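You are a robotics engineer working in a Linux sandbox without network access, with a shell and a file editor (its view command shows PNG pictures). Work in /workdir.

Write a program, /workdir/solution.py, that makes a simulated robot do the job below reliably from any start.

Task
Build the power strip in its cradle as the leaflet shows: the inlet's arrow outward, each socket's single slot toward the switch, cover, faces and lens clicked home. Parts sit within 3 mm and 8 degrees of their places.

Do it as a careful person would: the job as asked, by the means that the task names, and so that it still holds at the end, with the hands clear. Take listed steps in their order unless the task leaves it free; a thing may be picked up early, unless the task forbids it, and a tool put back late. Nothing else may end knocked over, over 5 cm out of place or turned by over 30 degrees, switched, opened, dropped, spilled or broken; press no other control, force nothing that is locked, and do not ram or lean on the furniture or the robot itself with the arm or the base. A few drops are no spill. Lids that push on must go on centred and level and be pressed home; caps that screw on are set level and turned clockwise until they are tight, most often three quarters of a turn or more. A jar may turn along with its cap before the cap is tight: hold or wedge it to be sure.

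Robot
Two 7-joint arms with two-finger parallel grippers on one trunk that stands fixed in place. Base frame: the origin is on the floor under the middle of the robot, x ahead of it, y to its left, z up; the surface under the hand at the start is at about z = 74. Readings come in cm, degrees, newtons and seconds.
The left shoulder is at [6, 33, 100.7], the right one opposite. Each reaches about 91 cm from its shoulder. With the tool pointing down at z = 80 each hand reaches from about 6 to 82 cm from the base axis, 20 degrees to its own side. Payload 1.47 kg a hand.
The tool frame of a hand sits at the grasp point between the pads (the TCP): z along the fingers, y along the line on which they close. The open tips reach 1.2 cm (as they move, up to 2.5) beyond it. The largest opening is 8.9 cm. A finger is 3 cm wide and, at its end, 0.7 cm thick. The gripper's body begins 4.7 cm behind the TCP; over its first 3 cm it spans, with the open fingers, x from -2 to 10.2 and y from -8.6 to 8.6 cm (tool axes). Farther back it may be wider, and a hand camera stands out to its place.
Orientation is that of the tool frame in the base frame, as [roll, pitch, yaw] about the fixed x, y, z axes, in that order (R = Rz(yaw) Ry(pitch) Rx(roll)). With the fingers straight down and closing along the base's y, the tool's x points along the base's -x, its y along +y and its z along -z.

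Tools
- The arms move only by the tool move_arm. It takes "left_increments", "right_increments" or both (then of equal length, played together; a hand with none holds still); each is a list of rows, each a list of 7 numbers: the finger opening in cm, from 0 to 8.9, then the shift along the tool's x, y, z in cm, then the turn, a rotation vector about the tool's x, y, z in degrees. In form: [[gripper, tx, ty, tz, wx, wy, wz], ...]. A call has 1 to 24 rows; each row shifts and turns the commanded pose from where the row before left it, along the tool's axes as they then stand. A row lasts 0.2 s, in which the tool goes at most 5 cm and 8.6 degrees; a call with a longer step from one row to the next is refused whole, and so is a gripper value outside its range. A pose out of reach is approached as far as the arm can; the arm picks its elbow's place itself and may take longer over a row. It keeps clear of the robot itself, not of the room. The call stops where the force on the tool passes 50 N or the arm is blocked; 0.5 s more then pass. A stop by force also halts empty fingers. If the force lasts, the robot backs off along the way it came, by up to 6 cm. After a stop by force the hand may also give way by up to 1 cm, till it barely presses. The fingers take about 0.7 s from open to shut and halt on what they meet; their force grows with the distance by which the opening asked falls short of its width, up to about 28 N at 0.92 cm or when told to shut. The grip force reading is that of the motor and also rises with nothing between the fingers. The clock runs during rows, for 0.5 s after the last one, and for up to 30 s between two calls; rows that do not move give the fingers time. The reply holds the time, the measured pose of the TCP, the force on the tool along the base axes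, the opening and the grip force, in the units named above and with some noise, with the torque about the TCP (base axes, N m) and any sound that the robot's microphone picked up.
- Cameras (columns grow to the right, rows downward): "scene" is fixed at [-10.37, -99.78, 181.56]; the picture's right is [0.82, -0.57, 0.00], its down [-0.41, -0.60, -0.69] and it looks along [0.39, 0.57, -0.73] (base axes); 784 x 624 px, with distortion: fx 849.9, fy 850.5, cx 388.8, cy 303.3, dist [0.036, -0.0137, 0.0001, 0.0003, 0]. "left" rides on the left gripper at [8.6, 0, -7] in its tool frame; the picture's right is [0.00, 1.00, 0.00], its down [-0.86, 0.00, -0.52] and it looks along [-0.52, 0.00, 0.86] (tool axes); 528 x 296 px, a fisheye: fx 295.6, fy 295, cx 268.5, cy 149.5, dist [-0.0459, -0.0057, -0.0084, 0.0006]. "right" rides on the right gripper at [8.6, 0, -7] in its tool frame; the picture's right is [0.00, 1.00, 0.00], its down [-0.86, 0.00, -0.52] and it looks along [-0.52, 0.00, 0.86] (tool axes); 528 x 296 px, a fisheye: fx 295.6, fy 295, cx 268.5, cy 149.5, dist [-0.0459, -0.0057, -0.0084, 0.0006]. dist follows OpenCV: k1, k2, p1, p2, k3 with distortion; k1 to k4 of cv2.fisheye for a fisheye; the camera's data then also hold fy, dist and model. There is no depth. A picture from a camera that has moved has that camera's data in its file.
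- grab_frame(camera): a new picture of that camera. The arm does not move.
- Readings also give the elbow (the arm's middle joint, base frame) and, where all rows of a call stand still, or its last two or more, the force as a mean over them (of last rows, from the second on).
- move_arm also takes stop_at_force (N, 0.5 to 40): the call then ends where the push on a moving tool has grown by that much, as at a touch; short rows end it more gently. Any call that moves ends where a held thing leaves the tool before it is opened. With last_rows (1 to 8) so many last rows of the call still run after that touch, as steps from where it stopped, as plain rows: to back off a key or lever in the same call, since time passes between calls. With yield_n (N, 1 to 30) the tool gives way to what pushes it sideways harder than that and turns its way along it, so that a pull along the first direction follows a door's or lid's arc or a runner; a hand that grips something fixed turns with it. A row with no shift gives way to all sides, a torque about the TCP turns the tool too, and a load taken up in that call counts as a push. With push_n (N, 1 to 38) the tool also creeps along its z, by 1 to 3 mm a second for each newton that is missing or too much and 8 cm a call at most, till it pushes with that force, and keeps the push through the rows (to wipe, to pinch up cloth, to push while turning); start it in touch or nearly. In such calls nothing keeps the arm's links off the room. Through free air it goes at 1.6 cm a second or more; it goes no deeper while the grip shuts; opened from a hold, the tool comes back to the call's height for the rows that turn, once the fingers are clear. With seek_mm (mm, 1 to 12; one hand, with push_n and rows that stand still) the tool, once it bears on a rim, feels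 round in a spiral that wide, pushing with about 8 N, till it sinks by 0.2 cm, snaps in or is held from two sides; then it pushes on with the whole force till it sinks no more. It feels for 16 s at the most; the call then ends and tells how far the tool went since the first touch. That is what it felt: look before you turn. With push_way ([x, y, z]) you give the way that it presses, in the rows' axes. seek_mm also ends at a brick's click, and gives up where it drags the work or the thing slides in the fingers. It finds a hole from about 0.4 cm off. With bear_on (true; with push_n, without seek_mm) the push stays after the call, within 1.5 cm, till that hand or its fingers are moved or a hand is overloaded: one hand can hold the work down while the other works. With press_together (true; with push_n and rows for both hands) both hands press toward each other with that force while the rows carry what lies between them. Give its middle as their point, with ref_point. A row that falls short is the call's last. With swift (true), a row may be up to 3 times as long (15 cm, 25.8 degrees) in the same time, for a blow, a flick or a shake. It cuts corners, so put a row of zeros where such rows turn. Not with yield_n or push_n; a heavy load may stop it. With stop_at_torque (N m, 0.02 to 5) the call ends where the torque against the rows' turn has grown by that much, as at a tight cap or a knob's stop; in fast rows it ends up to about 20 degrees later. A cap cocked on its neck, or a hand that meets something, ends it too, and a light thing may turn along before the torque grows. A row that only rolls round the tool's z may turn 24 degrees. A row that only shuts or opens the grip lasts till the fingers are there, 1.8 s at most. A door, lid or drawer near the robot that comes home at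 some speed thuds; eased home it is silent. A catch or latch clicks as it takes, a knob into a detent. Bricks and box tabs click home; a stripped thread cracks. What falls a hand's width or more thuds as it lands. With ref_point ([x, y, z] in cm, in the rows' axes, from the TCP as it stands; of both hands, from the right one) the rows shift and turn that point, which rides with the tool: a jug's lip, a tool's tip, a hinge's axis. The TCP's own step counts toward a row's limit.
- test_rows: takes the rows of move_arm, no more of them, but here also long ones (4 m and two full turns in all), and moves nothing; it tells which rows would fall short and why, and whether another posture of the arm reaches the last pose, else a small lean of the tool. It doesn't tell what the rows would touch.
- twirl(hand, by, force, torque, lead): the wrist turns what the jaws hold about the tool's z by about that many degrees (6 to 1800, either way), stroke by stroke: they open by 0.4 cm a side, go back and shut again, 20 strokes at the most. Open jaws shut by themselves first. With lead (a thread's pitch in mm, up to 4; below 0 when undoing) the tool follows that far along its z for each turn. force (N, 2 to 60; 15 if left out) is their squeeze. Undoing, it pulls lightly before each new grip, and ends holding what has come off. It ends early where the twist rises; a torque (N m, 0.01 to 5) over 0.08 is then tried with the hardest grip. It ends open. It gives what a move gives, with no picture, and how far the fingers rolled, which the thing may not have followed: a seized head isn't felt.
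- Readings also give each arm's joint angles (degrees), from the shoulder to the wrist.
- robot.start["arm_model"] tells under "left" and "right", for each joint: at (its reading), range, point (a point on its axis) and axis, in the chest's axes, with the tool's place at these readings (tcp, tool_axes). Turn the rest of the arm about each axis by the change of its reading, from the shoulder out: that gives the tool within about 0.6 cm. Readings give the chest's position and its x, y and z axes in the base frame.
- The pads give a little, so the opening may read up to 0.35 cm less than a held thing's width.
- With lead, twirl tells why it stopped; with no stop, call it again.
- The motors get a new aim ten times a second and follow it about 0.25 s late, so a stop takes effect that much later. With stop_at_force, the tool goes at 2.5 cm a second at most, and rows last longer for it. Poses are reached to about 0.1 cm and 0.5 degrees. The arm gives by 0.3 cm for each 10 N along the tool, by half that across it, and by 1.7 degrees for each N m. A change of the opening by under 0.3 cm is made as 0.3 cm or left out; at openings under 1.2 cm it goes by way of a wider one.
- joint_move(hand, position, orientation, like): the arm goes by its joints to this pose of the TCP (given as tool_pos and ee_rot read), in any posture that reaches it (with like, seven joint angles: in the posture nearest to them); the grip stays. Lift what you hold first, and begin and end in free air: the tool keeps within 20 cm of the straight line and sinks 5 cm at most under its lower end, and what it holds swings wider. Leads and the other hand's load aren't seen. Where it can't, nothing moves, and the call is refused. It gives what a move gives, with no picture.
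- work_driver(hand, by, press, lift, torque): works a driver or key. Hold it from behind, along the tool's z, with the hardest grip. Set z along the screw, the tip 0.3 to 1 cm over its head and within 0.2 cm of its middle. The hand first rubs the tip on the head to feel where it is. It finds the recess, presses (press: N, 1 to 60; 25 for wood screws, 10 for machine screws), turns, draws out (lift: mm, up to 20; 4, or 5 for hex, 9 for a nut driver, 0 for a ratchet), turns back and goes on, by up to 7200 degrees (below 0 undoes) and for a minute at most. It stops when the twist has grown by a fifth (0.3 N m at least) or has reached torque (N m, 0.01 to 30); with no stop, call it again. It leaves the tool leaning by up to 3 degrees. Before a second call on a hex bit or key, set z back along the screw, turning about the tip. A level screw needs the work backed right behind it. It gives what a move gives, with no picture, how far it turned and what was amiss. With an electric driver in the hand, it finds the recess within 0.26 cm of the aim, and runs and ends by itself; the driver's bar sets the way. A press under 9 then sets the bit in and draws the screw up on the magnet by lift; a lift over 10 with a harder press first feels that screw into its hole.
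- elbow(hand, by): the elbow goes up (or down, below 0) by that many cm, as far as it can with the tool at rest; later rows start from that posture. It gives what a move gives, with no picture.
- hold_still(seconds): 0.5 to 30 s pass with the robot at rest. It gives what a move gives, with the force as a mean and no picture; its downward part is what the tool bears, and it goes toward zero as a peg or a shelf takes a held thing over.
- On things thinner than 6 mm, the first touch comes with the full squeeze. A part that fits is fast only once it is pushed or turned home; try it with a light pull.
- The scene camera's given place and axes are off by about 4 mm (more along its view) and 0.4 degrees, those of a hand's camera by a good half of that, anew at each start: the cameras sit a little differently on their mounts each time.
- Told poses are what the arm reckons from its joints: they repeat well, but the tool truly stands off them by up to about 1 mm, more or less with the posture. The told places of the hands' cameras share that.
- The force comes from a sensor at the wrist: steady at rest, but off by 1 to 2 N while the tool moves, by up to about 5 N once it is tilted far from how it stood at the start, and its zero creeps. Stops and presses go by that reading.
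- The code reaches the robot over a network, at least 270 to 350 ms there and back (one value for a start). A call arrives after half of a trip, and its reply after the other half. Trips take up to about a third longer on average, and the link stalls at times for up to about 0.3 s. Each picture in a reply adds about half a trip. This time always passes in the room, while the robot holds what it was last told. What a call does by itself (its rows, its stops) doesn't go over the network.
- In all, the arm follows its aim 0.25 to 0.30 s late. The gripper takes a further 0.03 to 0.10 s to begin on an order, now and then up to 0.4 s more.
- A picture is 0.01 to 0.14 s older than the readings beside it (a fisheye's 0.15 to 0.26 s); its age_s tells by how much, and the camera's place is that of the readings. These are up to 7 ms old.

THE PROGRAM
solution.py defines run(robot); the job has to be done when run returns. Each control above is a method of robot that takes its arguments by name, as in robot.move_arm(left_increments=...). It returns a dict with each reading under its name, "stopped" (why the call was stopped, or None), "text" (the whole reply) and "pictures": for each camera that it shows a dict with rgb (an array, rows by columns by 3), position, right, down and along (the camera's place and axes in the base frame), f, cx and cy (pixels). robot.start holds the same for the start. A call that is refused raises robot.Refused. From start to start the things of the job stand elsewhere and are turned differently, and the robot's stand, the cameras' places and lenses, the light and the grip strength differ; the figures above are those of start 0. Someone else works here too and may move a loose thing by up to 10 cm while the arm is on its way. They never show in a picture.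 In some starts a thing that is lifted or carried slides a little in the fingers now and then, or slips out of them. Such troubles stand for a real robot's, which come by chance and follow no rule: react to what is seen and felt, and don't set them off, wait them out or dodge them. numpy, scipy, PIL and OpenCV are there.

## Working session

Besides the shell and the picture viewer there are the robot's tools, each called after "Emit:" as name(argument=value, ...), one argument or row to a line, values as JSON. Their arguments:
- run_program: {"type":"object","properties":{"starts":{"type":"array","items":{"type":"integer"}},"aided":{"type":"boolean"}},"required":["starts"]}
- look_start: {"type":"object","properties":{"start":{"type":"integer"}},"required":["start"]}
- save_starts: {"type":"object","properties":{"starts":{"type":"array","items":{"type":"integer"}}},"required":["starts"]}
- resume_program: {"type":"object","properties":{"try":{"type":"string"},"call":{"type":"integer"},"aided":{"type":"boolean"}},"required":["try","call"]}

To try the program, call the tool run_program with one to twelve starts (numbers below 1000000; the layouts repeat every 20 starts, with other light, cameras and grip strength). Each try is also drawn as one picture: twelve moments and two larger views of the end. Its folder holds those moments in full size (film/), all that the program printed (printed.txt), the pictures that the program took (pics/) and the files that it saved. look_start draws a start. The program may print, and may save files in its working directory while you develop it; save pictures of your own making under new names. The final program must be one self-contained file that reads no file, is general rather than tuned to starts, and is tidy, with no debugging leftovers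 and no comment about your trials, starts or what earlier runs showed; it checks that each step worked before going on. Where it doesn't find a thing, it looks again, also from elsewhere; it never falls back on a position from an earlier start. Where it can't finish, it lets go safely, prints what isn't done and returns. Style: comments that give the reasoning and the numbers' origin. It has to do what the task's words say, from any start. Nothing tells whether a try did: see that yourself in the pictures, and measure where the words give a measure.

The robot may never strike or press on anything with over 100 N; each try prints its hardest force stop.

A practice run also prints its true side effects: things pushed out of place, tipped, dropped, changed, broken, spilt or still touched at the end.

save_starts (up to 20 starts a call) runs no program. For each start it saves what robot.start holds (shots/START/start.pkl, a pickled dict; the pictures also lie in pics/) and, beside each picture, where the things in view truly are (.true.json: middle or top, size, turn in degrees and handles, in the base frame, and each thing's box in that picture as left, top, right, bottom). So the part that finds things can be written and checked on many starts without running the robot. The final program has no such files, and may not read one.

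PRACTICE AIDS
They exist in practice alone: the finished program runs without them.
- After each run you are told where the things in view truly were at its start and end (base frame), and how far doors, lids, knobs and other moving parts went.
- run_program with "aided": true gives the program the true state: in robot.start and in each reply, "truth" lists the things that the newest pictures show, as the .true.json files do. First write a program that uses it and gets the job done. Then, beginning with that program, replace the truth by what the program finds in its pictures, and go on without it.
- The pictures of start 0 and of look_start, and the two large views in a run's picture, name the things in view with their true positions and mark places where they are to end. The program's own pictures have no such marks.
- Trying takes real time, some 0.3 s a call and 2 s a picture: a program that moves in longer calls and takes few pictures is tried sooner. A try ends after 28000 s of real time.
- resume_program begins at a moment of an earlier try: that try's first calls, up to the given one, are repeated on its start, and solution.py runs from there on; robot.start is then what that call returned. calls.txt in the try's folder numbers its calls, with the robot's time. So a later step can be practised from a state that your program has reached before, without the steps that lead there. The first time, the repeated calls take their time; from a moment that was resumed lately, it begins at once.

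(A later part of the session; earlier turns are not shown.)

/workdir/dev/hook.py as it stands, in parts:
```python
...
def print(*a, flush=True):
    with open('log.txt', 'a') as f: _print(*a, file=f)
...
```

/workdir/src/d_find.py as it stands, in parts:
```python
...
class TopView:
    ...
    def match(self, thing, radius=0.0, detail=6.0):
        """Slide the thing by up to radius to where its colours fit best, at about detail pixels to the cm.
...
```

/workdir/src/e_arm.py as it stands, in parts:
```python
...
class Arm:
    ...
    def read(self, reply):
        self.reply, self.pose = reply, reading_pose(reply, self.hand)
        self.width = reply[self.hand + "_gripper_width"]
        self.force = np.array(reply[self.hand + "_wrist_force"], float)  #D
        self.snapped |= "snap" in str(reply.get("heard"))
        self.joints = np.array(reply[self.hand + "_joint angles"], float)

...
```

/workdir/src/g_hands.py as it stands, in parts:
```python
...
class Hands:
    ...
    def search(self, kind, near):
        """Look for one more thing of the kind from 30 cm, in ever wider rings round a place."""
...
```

Emit:
run_program(
  starts=[0,1,2,3,4,5,6,7,8,9,10,11],
  aided=true,
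)

```text
start 0: the program ran to its end; ended at 775 s after 361 calls; force stops 0; side effects: none; picture: runs/023_start0/film.png
truly, at the start (base frame, cm): lower shell middle [40.3, -25.5, 74.9], turned -87.0 degrees; contact rail middle [58.4, -50.0, 75.2], turned -7.0 degrees; contact rail middle [57.9, -53.8, 75.2], turned -7.0 degrees; mains inlet middle [61.4, 33.9, 75.5], turned 78.0 degrees; rocker switch middle [52.7, 10.0, 76.2], turned -101.0 degrees; sleeved resistor middle [67.9, 30.0, 74.5], turned 147.0 degrees; contact block middle [42.5, 17.1, 75.0], turned 23.0 degrees; safety shutter middle [48.5, 39.6, 74.6], turned -105.0 degrees; contact block middle [45.3, -4.8, 75.0], turned 168.0 degrees; safety shutter middle [67.7, 25.3, 74.6], turned 52.0 degrees; contact block middle [75.3, -11.7, 75.0], turned 23.0 degrees; safety shutter middle [43.1, 24.2, 74.6], turned 93.0 degrees; contact block middle [41.3, 8.3, 75.0], turned -60.0 degrees; safety shutter middle [66.9, 20.4, 74.6], turned -70.0 degrees; strip cover middle [67.7, -8.0, 75.5], turned -91.0 degrees; socket face middle [74.0, -33.1, 74.7], turned -24.0 degrees
truly, at the end (base frame, cm): lower shell middle [56.8, -13.4, 75.7], turned -90.0 degrees; contact rail middle [54.9, -18.4, 75.9], turned 90.0 degrees; contact rail middle [58.8, -18.4, 75.9], turned 90.0 degrees; rocker switch middle [56.9, -3.3, 77.3], turned -90.0 degrees; sleeved resistor middle [56.9, -6.7, 76.4], turned 90.0 degrees; contact block middle [56.8, -21.3, 76.1], turned 90.0 degrees; safety shutter middle [56.9, -10.9, 77.5], turned -90.0 degrees; contact block middle [56.8, -26.4, 76.1], turned 90.0 degrees; safety shutter middle [56.9, -16.1, 77.5], turned 90.0 degrees; contact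 block middle [56.8, -10.9, 76.1], turned 90.0 degrees; safety shutter middle [56.9, -26.4, 77.5], turned -90.0 degrees; contact block middle [56.8, -16.1, 76.1], turned -90.0 degrees; safety shutter middle [56.8, -21.3, 77.5], turned -90.0 degrees; strip cover middle [56.8, -13.4, 77.5], turned -90.0 degrees; socket face middle [63.4, -15.9, 75.2], turned -86.0 degrees; socket face middle [55.1, -37.9, 74.7], turned 1.0 degrees
LOST 15 socket face ['socket face 1 [ ']

start 1: the program ran to its end; ended at 724 s after 339 calls; force stops 0; side effects: none; picture: runs/023_start1/film.png
truly, at the start (base frame, cm): lower shell middle [36.4, -7.9, 74.9], turned -85.0 degrees; contact rail middle [44.1, -31.0, 75.2], turned 2.0 degrees; contact rail middle [44.3, -34.8, 75.2], turned 2.0 degrees; mains inlet middle [28.9, 1.9, 75.5], turned 2.0 degrees; rocker switch middle [58.2, 24.8, 76.2], turned -121.0 degrees; sleeved resistor middle [29.4, 40.7, 74.5], turned 41.0 degrees; contact block middle [34.1, 22.4, 75.0], turned 169.0 degrees; safety shutter middle [29.2, 20.1, 74.6], turned -179.0 degrees; contact block middle [60.6, 36.6, 75.0], turned 26.0 degrees; safety shutter middle [37.6, 32.3, 74.6], turned -66.0 degrees; contact block middle [64.1, 29.8, 75.0], turned -28.0 degrees; safety shutter middle [38.9, 42.3, 74.6], turned 113.0 degrees; contact block middle [40.5, 20.6, 75.0], turned -63.0 degrees; safety shutter middle [46.8, 20.3, 74.6], turned -148.0 degrees; strip cover middle [57.1, -1.5, 75.5], turned 92.0 degrees; socket face middle [52.0, -40.3, 74.7], turned -113.0 degrees
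truly, at the end (base frame, cm): lower shell middle [46.8, -3.4, 75.7], turned -90.0 degrees; contact rail middle [48.7, -8.4, 75.9], turned -90.0 degrees; contact rail middle [45.0, -8.4, 75.9], turned -90.0 degrees; mains inlet middle [46.9, 10.8, 76.6], turned -90.0 degrees; rocker switch middle [46.9, 6.7, 77.3], turned -90.0 degrees; sleeved resistor middle [46.8, 3.4, 76.4], turned 91.0 degrees; contact block middle [51.9, 24.2, 75.0], turned 20.0 degrees; safety shutter middle [29.2, 20.1, 74.6], turned -179.0 degrees; contact block middle [46.7, -8.2, 76.8], turned -43.0 degrees; safety shutter middle [37.6, 32.3, 74.6], turned -66.0 degrees; contact block middle [64.1, 29.8, 75.0], turned -28.0 degrees; safety shutter middle [38.9, 42.3, 74.6], turned 113.0 degrees; contact block middle [46.9, -16.4, 76.1], turned -90.0 degrees; safety shutter middle [46.8, 20.3, 74.6], turned -148.0 degrees; strip cover middle [57.1, -1.5, 75.5], turned 92.0 degrees; socket face middle [52.0, -40.3, 74.7], turned -113.0 degrees
LOST 7 contact block ['contact block 0 ', 'contact block 0 ']

start 2: the program ran to its end; ended at 883 s after 419 calls; force stops 0; side effects: none; picture: runs/023_start2/film.png
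truly, at the start (base frame, cm): lower shell middle [39.1, -7.8, 74.9], turned -98.0 degrees; contact rail middle [58.1, -39.6, 75.2], turned 0.0 degrees; contact rail middle [58.1, -43.4, 75.2], turned 0.0 degrees; mains inlet middle [55.2, 16.8, 75.5], turned 118.0 degrees; rocker switch middle [31.2, -9.0, 76.2], turned 176.0 degrees; sleeved resistor middle [60.3, 26.5, 74.5], turned -128.0 degrees; contact block middle [44.7, 28.0, 75.0], turned 40.0 degrees; safety shutter middle [31.4, 5.0, 74.6], turned 110.0 degrees; contact block middle [65.9, 13.9, 75.0], turned 44.0 degrees; safety shutter middle [76.9, 14.9, 74.6], turned 32.0 degrees; contact block middle [40.7, 15.2, 75.0], turned 75.0 degrees; safety shutter middle [53.4, 25.0, 74.6], turned -41.0 degrees; contact block middle [46.6, 18.0, 75.0], turned 171.0 degrees; safety shutter middle [79.7, 22.9, 74.6], turned -152.0 degrees; strip cover middle [63.8, -10.9, 75.5], turned -96.0 degrees; socket face middle [33.8, -36.5, 74.7], turned 110.0 degrees
truly, at the end (base frame, cm): lower shell middle [51.8, -13.4, 75.7], turned -90.0 degrees; contact rail middle [53.8, -18.4, 75.9], turned -90.0 degrees; contact rail middle [50.0, -18.4, 75.9], turned -90.0 degrees; mains inlet middle [51.9, 0.8, 76.6], turned -90.0 degrees; rocker switch middle [51.9, -3.2, 77.3], turned 90.0 degrees; sleeved resistor middle [51.9, -6.6, 76.4], turned -90.0 degrees; contact block middle [51.9, -16.0, 76.1], turned 90.0 degrees; safety shutter middle [51.9, -26.4, 77.5], turned -90.0 degrees; contact block middle [51.8, -10.8, 76.1], turned 90.0 degrees; safety shutter middle [51.9, -16.0, 77.5], turned -90.0 degrees; contact block middle [51.8, -26.4, 76.1], turned 90.0 degrees; safety shutter middle [51.8, -21.2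, 77.5], turned -90.0 degrees; contact block middle [51.8, -21.2, 76.1], turned 90.0 degrees; safety shutter middle [51.8, -10.8, 77.5], turned 90.0 degrees; strip cover middle [51.8, -13.4, 77.5], turned -90.0 degrees; socket face middle [51.8, -10.8, 79.1], turned -90.0 degrees
LOST 17 socket face ['socket face 1 [ ']

start 3: the program ran to its end; ended at 442 s after 206 calls; force stops 0; side effects: none; picture: runs/023_start3/film.png
truly, at the start (base frame, cm): lower shell middle [26.0, -27.6, 74.9], turned -87.0 degrees; contact rail middle [43.1, -54.0, 75.2], turned -8.0 degrees; contact rail middle [42.6, -57.8, 75.2], turned -8.0 degrees; mains inlet middle [33.8, -3.4, 75.5], turned 162.0 degrees; rocker switch middle [24.5, 29.6, 76.2], turned 13.0 degrees; sleeved resistor middle [28.5, 2.5, 74.5], turned -120.0 degrees; contact block middle [46.6, 17.9, 75.0], turned 179.0 degrees; safety shutter middle [52.5, 8.7, 74.6], turned -156.0 degrees; contact block middle [68.3, 28.6, 75.0], turned 105.0 degrees; safety shutter middle [37.5, 21.6, 74.6], turned 12.0 degrees; contact block middle [28.7, 22.1, 75.0], turned 59.0 degrees; safety shutter middle [64.8, 16.3, 74.6], turned 15.0 degrees; contact block middle [52.7, 24.6, 75.0], turned 128.0 degrees; safety shutter middle [29.3, 10.5, 74.6], turned -177.0 degrees; strip cover middle [58.2, -6.5, 75.5], turned -89.0 degrees; socket face middle [31.9, -47.9, 74.7], turned 100.0 degrees
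truly, at the end (base frame, cm): lower shell middle [41.8, -13.4, 75.7], turned -90.0 degrees; contact rail middle [39.9, -18.4, 76.0], turned 90.0 degrees; contact rail middle [43.7, -18.4, 76.0], turned 90.0 degrees; mains inlet middle [41.9, 0.8, 76.6], turned -90.0 degrees; rocker switch middle [41.9, -3.2, 77.3], turned -90.0 degrees; sleeved resistor middle [41.9, -6.6, 76.4], turned -90.0 degrees; contact block middle [42.0, -26.0, 77.2], turned -1.0 degrees; safety shutter middle [52.5, 8.7, 74.6], turned -156.0 degrees; safety shutter middle [37.5, 21.6, 74.6], turned 12.0 degrees; contact block middle [28.7, 22.1, 75.0], turned 59.0 degrees; contact block middle [52.7, 24.6, 75.0], turned 128.0 degrees; safety shutter middle [29.3, 10.5, 74.6], turned -177.0 degrees; strip cover middle [58.2, -6.5, 75.5], turned -89.0 degrees; socket face middle [31.9, -47.9, 74.7], turned 100.0 degrees; socket face middle [46.2, -47.6, 74.7], turned 40.0 degrees; socket face middle [34.4, -30.5, 74.7], turned 113.0 degrees
LOST 6 contact block ['contact block 0 ']

start 4: the program ran to its end; ended at 515 s after 250 calls; force stops 0; side effects: none; picture: runs/023_start4/film.png
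truly, at the start (base frame, cm): lower shell middle [33.7, -12.0, 74.9], turned -88.0 degrees; contact rail middle [44.7, -50.5, 75.2], turned -10.0 degrees; contact rail middle [44.1, -54.3, 75.2], turned -10.0 degrees; mains inlet middle [32.0, 23.1, 75.5], turned 177.0 degrees; rocker switch middle [50.9, 23.2, 76.2], turned 38.0 degrees; sleeved resistor middle [41.9, 38.3, 74.5], turned 53.0 degrees; contact block middle [63.0, 26.0, 75.0], turned 22.0 degrees; safety shutter middle [36.9, 20.2, 74.6], turned 49.0 degrees; contact block middle [55.8, 12.1, 75.0], turned 19.0 degrees; safety shutter middle [56.7, 31.5, 74.6], turned -103.0 degrees; contact block middle [31.6, 29.9, 75.0], turned -39.0 degrees; safety shutter middle [69.7, 30.5, 74.6], turned 101.0 degrees; contact block middle [34.7, 13.1, 75.0], turned 91.0 degrees; safety shutter middle [41.7, 19.6, 74.6], turned 77.0 degrees; strip cover middle [60.3, -15.2, 75.5], turned 86.0 degrees; socket face middle [57.0, -60.4, 74.7], turned 15.0 degrees
truly, at the end (base frame, cm): lower shell middle [46.8, -13.5, 75.7], turned -90.0 degrees; contact rail middle [44.9, -18.4, 75.9], turned 90.0 degrees; contact rail middle [48.7, -18.4, 75.9], turned 90.0 degrees; mains inlet middle [46.8, 0.8, 76.6], turned -90.0 degrees; rocker switch middle [46.9, -3.3, 77.3], turned 90.0 degrees; sleeved resistor middle [46.8, -6.6, 76.4], turned 90.0 degrees; contact block middle [63.0, 26.0, 75.0], turned 22.0 degrees; safety shutter middle [36.9, 20.2, 74.6], turned 49.0 degrees; contact block middle [55.8, 12.1, 75.0], turned 19.0 degrees; safety shutter middle [56.7, 31.5, 74.6], turned -103.0 degrees; contact block middle [31.6, 29.9, 75.0], turned -39.0 degrees; safety shutter middle [69.7, 30.5, 74.6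], turned 101.0 degrees; contact block middle [46.6, -23.8, 76.9], turned 90.0 degrees; safety shutter middle [41.7, 19.6, 74.6], turned 77.0 degrees; strip cover middle [60.3, -15.2, 75.5], turned 86.0 degrees; socket face middle [57.0, -60.4, 74.7], turned 15.0 degrees
LOST 6 contact block ['contact block 0 ']

start 5: the program ran to its end; ended at 386 s after 171 calls; force stops 0; side effects: none; picture: runs/023_start5/film.png
truly, at the start (base frame, cm): lower shell middle [29.8, -7.1, 74.9], turned -92.0 degrees; contact rail middle [42.9, -41.6, 75.2], turned -12.0 degrees; contact rail middle [42.1, -45.3, 75.2], turned -12.0 degrees; mains inlet middle [55.7, 46.2, 75.5], turned 153.0 degrees; rocker switch middle [35.7, 43.0, 76.2], turned -104.0 degrees; sleeved resistor middle [46.9, 26.0, 74.5], turned -167.0 degrees; contact block middle [23.1, 4.5, 75.0], turned 110.0 degrees; safety shutter middle [35.4, 21.5, 74.6], turned 95.0 degrees; contact block middle [38.4, 26.4, 75.0], turned -4.0 degrees; safety shutter middle [41.4, 20.3, 74.6], turned -33.0 degrees; contact block middle [52.1, 28.6, 75.0], turned -11.0 degrees; safety shutter middle [28.3, 27.6, 74.6], turned 120.0 degrees; contact block middle [29.8, 33.9, 75.0], turned -109.0 degrees; safety shutter middle [47.9, 34.7, 74.6], turned 169.0 degrees; strip cover middle [56.1, -4.3, 75.5], turned 103.0 degrees; socket face middle [30.6, -54.2, 74.7], turned -179.0 degrees
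truly, at the end (base frame, cm): lower shell middle [41.8, -3.5, 75.7], turned -90.0 degrees; contact rail middle [40.0, -8.5, 75.9], turned 90.0 degrees; contact rail middle [43.7, -8.5, 75.9], turned 90.0 degrees; mains inlet middle [41.9, 10.8, 76.6], turned -90.0 degrees; rocker switch middle [43.0, 8.6, 78.0], turned -87.0 degrees; sleeved resistor middle [46.9, 26.0, 74.5], turned -167.0 degrees; contact block middle [23.1, 4.5, 75.0], turned 110.0 degrees; safety shutter middle [35.4, 21.5, 74.6], turned 95.0 degrees; contact block middle [38.4, 26.4, 75.0], turned -4.0 degrees; safety shutter middle [41.4, 20.3, 74.6], turned -33.0 degrees; contact block middle [52.1, 28.6, 75.0], turned -11.0 degrees; safety shutter middle [28.3, 27.6, 74.6], turned 120.0 degrees; contact block middle [29.8, 33.9, 75.0], turned -109.0 degrees; safety shutter middle [47.9, 34.7, 74.6], turned 169.0 degrees; strip cover middle [56.1, -4.3, 75.5], turned 103.0 degrees; socket face middle [30.6, -54.2, 74.7], turned -179.0 degrees
LOST 4 switch ['switch 0 [41.6  ']

start 6: the program ran to its end; ended at 1094 s after 508 calls; force stops 0; side effects: none; picture: runs/023_start6/film.png
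truly, at the start (base frame, cm): lower shell middle [49.8, -8.0, 74.9], turned -90.0 degrees; contact rail middle [58.8, -41.0, 75.2], turned 0.0 degrees; contact rail middle [58.8, -44.8, 75.2], turned 0.0 degrees; mains inlet middle [55.2, 20.8, 75.5], turned 43.0 degrees; rocker switch middle [59.4, 35.8, 76.2], turned 142.0 degrees; sleeved resistor middle [85.9, 44.4, 74.5], turned 166.0 degrees; contact block middle [73.6, 13.7, 75.0], turned -157.0 degrees; safety shutter middle [80.2, 34.5, 74.6], turned 78.0 degrees; contact block middle [44.3, 38.3, 75.0], turned 154.0 degrees; safety shutter middle [66.6, 22.0, 74.6], turned -75.0 degrees; contact block middle [57.5, 45.6, 75.0], turned 148.0 degrees; safety shutter middle [74.4, 24.5, 74.6], turned -11.0 degrees; contact block middle [79.0, 10.3, 75.0], turned 105.0 degrees; safety shutter middle [70.1, 30.6, 74.6], turned -158.0 degrees; strip cover middle [73.9, -9.5, 75.5], turned 88.0 degrees; socket face middle [46.8, -29.1, 74.7], turned 89.0 degrees
truly, at the end (base frame, cm): lower shell middle [61.8, -3.4, 75.7], turned -90.0 degrees; contact rail middle [63.8, -8.4, 75.9], turned -90.0 degrees; contact rail middle [60.0, -8.4, 75.9], turned -90.0 degrees; mains inlet middle [61.9, 10.7, 76.6], turned -90.0 degrees; rocker switch middle [61.9, 6.7, 77.3], turned 90.0 degrees; sleeved resistor middle [61.8, 3.3, 76.4], turned 90.0 degrees; contact block middle [61.9, -6.1, 76.1], turned -90.0 degrees; safety shutter middle [61.8, -3.4, 75.7], turned 90.0 degrees; contact block middle [61.9, -16.5, 76.1], turned 90.0 degrees; safety shutter middle [55.7, -15.9, 74.6], turned -92.0 degrees; contact block middle [61.8, -11.2, 76.1], turned 90.0 degrees; safety shutter middle [61.8, -11.2, 77.5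], turned 90.0 degrees; contact block middle [61.9, -0.9, 76.1], turned 90.0 degrees; safety shutter middle [61.9, -16.5, 77.5], turned 90.0 degrees; strip cover middle [73.9, -9.5, 75.5], turned 88.0 degrees; socket face middle [46.8, -29.1, 74.7], turned 89.0 degrees
LOST 12 shutter ['shutter 1 [ 61.8', 'shutter 0 [ 61.9', 'shutter 0 [61.9 ']

start 7: the program ran to its end; ended at 776 s after 374 calls; force stops 0; side effects: none; picture: runs/023_start7/film.png
truly, at the start (base frame, cm): lower shell middle [30.6, -9.9, 74.9], turned -89.0 degrees; contact rail middle [44.2, -43.2, 75.2], turned 1.0 degrees; contact rail middle [44.3, -47.0, 75.2], turned 1.0 degrees; mains inlet middle [28.9, 9.8, 75.5], turned 64.0 degrees; rocker switch middle [26.4, 39.5, 76.2], turned -175.0 degrees; sleeved resistor middle [55.9, 25.4, 74.5], turned 159.0 degrees; contact block middle [40.3, 43.0, 75.0], turned 160.0 degrees; safety shutter middle [38.7, 35.9, 74.6], turned -118.0 degrees; contact block middle [56.1, 38.7, 75.0], turned -140.0 degrees; safety shutter middle [69.9, 24.2, 74.6], turned -28.0 degrees; contact block middle [50.1, 22.5, 75.0], turned -78.0 degrees; safety shutter middle [52.9, 10.5, 74.6], turned 163.0 degrees; contact block middle [62.3, 13.5, 75.0], turned -169.0 degrees; safety shutter middle [53.3, 17.6, 74.6], turned 125.0 degrees; strip cover middle [50.8, -11.0, 75.5], turned 94.0 degrees; socket face middle [35.4, -55.2, 74.7], turned -8.0 degrees
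truly, at the end (base frame, cm): lower shell middle [41.8, -3.4, 75.7], turned -90.0 degrees; contact rail middle [43.7, -8.4, 75.9], turned -90.0 degrees; contact rail middle [39.9, -8.4, 75.9], turned -90.0 degrees; mains inlet middle [41.9, 10.8, 76.6], turned -90.0 degrees; rocker switch middle [41.9, 6.8, 77.3], turned -90.0 degrees; sleeved resistor middle [41.8, 3.5, 76.4], turned 90.0 degrees; contact block middle [40.3, 43.0, 75.0], turned 160.0 degrees; safety shutter middle [38.7, 35.9, 74.6], turned -118.0 degrees; contact block middle [56.1, 38.7, 75.0], turned -140.0 degrees; safety shutter middle [69.9, 24.2, 74.6], turned -28.0 degrees; contact block middle [44.9, 22.4, 75.0], turned -83.0 degrees; safety shutter middle [52.9, 10.5, 74.6], turned 163.0 degrees; contact block middle [46.0, -13.4, 75.8], turned -92.0 degrees; safety shutter middle [53.3, 17.6, 74.6], turned 125.0 degrees; strip cover middle [50.9, -11.0, 75.5], turned 94.0 degrees; socket face middle [35.4, -55.2, 74.7], turned -8.0 degrees
LOST 6 contact block ['inlet 0 [41.79 1', 'switch 0 [41.87 ', 'resistor 2 [41.7', 'contact block 1 ']

start 8: the program ran to its end; ended at 1962 s after 914 calls; force stops 0; side effects: none; picture: runs/023_start8/film.png
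truly, at the start (base frame, cm): lower shell middle [29.0, -9.6, 74.9], turned -92.0 degrees; contact rail middle [35.2, -46.6, 75.2], turned -1.0 degrees; contact rail middle [35.2, -50.4, 75.2], turned -1.0 degrees; mains inlet middle [65.5, 9.1, 75.5], turned -160.0 degrees; rocker switch middle [35.3, -10.3, 76.2], turned 77.0 degrees; sleeved resistor middle [25.3, 9.4, 74.5], turned -120.0 degrees; contact block middle [53.4, 41.6, 75.0], turned -7.0 degrees; safety shutter middle [50.6, 16.9, 74.6], turned -174.0 degrees; contact block middle [65.6, 26.3, 75.0], turned 0.0 degrees; safety shutter middle [57.7, 17.1, 74.6], turned 96.0 degrees; contact block middle [56.6, 29.7, 75.0], turned -125.0 degrees; safety shutter middle [36.0, 27.9, 74.6], turned 31.0 degrees; contact block middle [71.1, 15.1, 75.0], turned -38.0 degrees; safety shutter middle [52.3, 7.7, 74.6], turned 39.0 degrees; strip cover middle [54.0, -11.9, 75.5], turned -93.0 degrees; socket face middle [33.4, -34.2, 74.7], turned -133.0 degrees
truly, at the end (base frame, cm): lower shell middle [41.8, -8.4, 75.7], turned -90.0 degrees; contact rail middle [43.8, -13.3, 75.9], turned -90.0 degrees; mains inlet middle [41.9, 5.8, 76.6], turned -90.0 degrees; rocker switch middle [41.9, 1.8, 77.3], turned 90.0 degrees; contact block middle [41.8, -21.4, 76.1], turned 90.0 degrees; safety shutter middle [41.9, -16.2, 77.5], turned -90.0 degrees; contact block middle [41.8, -16.2, 76.1], turned 90.0 degrees; safety shutter middle [41.9, -21.3, 77.5], turned 90.0 degrees; strip cover middle [41.8, -8.4, 77.5], turned -90.0 degrees; socket face middle [41.8, -11.0, 79.2], turned -90.0 degrees; socket face middle [41.8, -5.8, 79.1], turned -90.0 degrees; socket face middle [53.6, -10.7, 74.7], turned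 -85.0 degrees; socket face middle [42.7, -17.9, 79.8], turned -111.0 degrees; lamp lens middle [55.7, -41.2, 74.8], turned -165.0 degrees; leaflet middle [73.2, -17.3, 87.3], turned -95.0 degrees; rail stand middle [35.2, -48.5, 74.5], turned -90.0 degrees
LOST 17 socket face ['shutter 1 [ 41.8', 'shutter 2 [41.87', 'socket face 2 [ ', 'socket face 2 [ ']

start 9: the program ran to its end; ended at 2390 s after 1087 calls; force stops 0; side effects: none; picture: runs/023_start9/film.png
truly, at the start (base frame, cm): lower shell middle [36.5, -21.0, 74.9], turned -92.0 degrees; contact rail middle [48.8, -55.6, 75.2], turned -7.0 degrees; contact rail middle [48.3, -59.3, 75.2], turned -7.0 degrees; mains inlet middle [34.7, 21.7, 75.5], turned 15.0 degrees; rocker switch middle [43.5, 15.8, 76.2], turned -90.0 degrees; sleeved resistor middle [44.3, 8.4, 74.5], turned 101.0 degrees; contact block middle [30.3, 5.0, 75.0], turned 26.0 degrees; safety shutter middle [59.7, 21.4, 74.6], turned 47.0 degrees; contact block middle [52.7, 4.0, 75.0], turned -169.0 degrees; safety shutter middle [57.9, 5.4, 74.6], turned -60.0 degrees; contact block middle [33.9, 0.0, 75.0], turned 14.0 degrees; safety shutter middle [53.3, 9.5, 74.6], turned 8.0 degrees; contact block middle [34.1, 14.8, 75.0], turned -154.0 degrees; safety shutter middle [66.5, 27.4, 74.6], turned -79.0 degrees; strip cover middle [59.8, -15.9, 75.5], turned -92.0 degrees; socket face middle [62.2, -39.7, 74.7], turned 13.0 degrees
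truly, at the end (base frame, cm): lower shell middle [46.8, -18.5, 75.7], turned -90.0 degrees; contact rail middle [48.7, -23.5, 75.9], turned 90.0 degrees; rocker switch middle [46.9, -8.2, 77.3], turned 90.0 degrees; contact block middle [46.8, -15.9, 76.1], turned 90.0 degrees; strip cover middle [46.8, -18.5, 77.5], turned -90.0 degrees; socket face middle [46.8, -31.5, 79.1], turned -90.0 degrees; socket face middle [46.8, -26.3, 79.1], turned -90.0 degrees; socket face middle [46.8, -15.9, 79.1], turned -90.0 degrees; socket face middle [46.8, -21.1, 79.1], turned -90.0 degrees; lamp lens middle [46.8, -11.7, 79.2], turned 26.0 degrees; rail stand middle [48.5, -57.4, 74.5], turned -97.0 degrees
real 2426 cpu 173 steps 20 ['[71] TROUBLE the shell slipped out of the fingers', '[214] TROUBLE the contact block slipped out of the fingers', '[299] TROUBLE the shutter slipped out of the fingers', '[468] TROUBLE the shutter slipped out of the fingers', '[524] TROUBLE the shutter slipped out of the fingers', '[657] TROUBLE the shutter slipped out of the fingers', '[722] TROUBLE the socket face slipped out of the fingers', '[749] TROUBLE the toppled socket face slipped out of the fingers']

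start 10: the program ran to its end; ended at 343 s after 157 calls; force stops 0; side effects: none; picture: runs/023_start10/film.png
truly, at the start (base frame, cm): lower shell middle [41.6, -4.6, 74.9], turned 95.0 degrees; contact rail middle [47.9, -43.4, 75.2], turned -28.0 degrees; contact rail middle [46.1, -46.8, 75.2], turned -28.0 degrees; mains inlet middle [41.6, 18.9, 75.5], turned 32.0 degrees; rocker switch middle [74.2, 28.8, 76.2], turned -110.0 degrees; sleeved resistor middle [77.4, 19.7, 74.5], turned -66.0 degrees; contact block middle [52.9, 42.0, 75.0], turned 92.0 degrees; safety shutter middle [61.9, 29.3, 74.6], turned 20.0 degrees; contact block middle [67.3, 41.6, 75.0], turned 150.0 degrees; safety shutter middle [68.8, 20.1, 74.6], turned -79.0 degrees; contact block middle [45.5, 26.9, 75.0], turned 174.0 degrees; safety shutter middle [56.6, 27.5, 74.6], turned 148.0 degrees; contact block middle [52.3, 21.2, 75.0], turned -45.0 degrees; safety shutter middle [70.1, 6.0, 74.6], turned -166.0 degrees; strip cover middle [62.4, 2.0, 75.5], turned -93.0 degrees; socket face middle [33.0, -13.9, 74.7], turned -109.0 degrees
truly, at the end (base frame, cm): lower shell middle [51.8, -3.4, 75.7], turned -90.0 degrees; contact rail middle [53.8, -8.5, 75.9], turned 90.0 degrees; contact rail middle [50.0, -8.4, 75.9], turned 90.0 degrees; mains inlet middle [52.1, 9.0, 76.9], turned -90.0 degrees; rocker switch middle [74.2, 28.8, 76.2], turned -110.0 degrees; sleeved resistor middle [77.4, 19.7, 74.5], turned -66.0 degrees; contact block middle [52.9, 42.0, 75.0], turned 92.0 degrees; safety shutter middle [61.9, 29.3, 74.6], turned 20.0 degrees; contact block middle [67.3, 41.6, 75.0], turned 150.0 degrees; safety shutter middle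 [68.8, 20.1, 74.6], turned -79.0 degrees; contact block middle [45.5, 26.9, 75.0], turned 174.0 degrees; safety shutter middle [56.6, 27.5, 74.6], turned 148.0 degrees; contact block middle [52.3, 21.2, 75.0], turned -45.0 degrees; safety shutter middle [70.1, 6.0, 74.6], turned -166.0 degrees; strip cover middle [62.4, 2.0, 75.5], turned -93.0 degrees; socket face middle [33.0, -13.9, 74.7], turned -109.0 degrees
LOST 3 inlet ['inlet 1 [51.84 1']

start 11: the program ran to its end; ended at 521 s after 223 calls; force stops 0; side effects: none; picture: runs/023_start11/film.png
truly, at the start (base frame, cm): lower shell middle [37.0, -0.3, 74.9], turned 84.0 degrees; contact rail middle [56.2, -41.0, 75.2], turned 2.0 degrees; contact rail middle [56.3, -44.8, 75.2], turned 2.0 degrees; mains inlet middle [47.6, 40.0, 75.5], turned 18.0 degrees; rocker switch middle [42.6, 44.8, 76.2], turned 55.0 degrees; sleeved resistor middle [70.9, 7.9, 74.5], turned -65.0 degrees; contact block middle [38.5, 35.6, 75.0], turned 54.0 degrees; safety shutter middle [45.5, 28.7, 74.6], turned -173.0 degrees; contact block middle [62.9, 27.8, 75.0], turned 31.0 degrees; safety shutter middle [81.1, 20.5, 74.6], turned 90.0 degrees; contact block middle [53.8, 33.7, 75.0], turned 92.0 degrees; safety shutter middle [59.1, 36.4, 74.6], turned -30.0 degrees; contact block middle [47.0, 18.5, 75.0], turned 67.0 degrees; safety shutter middle [54.8, 23.6, 74.6], turned 92.0 degrees; strip cover middle [63.5, -4.5, 75.5], turned -91.0 degrees; socket face middle [54.3, -31.0, 74.7], turned 3.0 degrees
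truly, at the end (base frame, cm): lower shell middle [51.8, -3.4, 75.7], turned -90.0 degrees; contact rail middle [53.8, -8.4, 75.9], turned -90.0 degrees; contact rail middle [50.0, -8.4, 75.9], turned -90.0 degrees; mains inlet middle [51.9, 10.8, 76.6], turned -90.0 degrees; rocker switch middle [57.9, 15.5, 75.3], turned 15.0 degrees; sleeved resistor middle [70.9, 7.9, 74.5], turned -65.0 degrees; contact block middle [38.5, 35.6, 75.0], turned 54.0 degrees; safety shutter middle [45.5, 28.7, 74.6], turned -173.0 degrees; contact block middle [62.9, 27.8, 75.0], turned 31.0 degrees; safety shutter middle [81.1, 20.5, 74.6], turned 90.0 degrees; contact block middle [53.8, 33.7, 75.0], turned 92.0 degrees; safety shutter middle [59.1, 36.4, 74.6], turned -30.0 degrees; contact block middle [47.0, 18.5, 75.0], turned 67.0 degrees; safety shutter middle [54.8, 23.6, 74.6], turned 92.0 degrees; strip cover middle [63.5, -4.5, 75.5], turned -91.0 degrees; socket face middle [54.3, -31.0, 74.7], turned 3.0 degrees
LOST 4 switch ['switch 1 [51.74 ']
```

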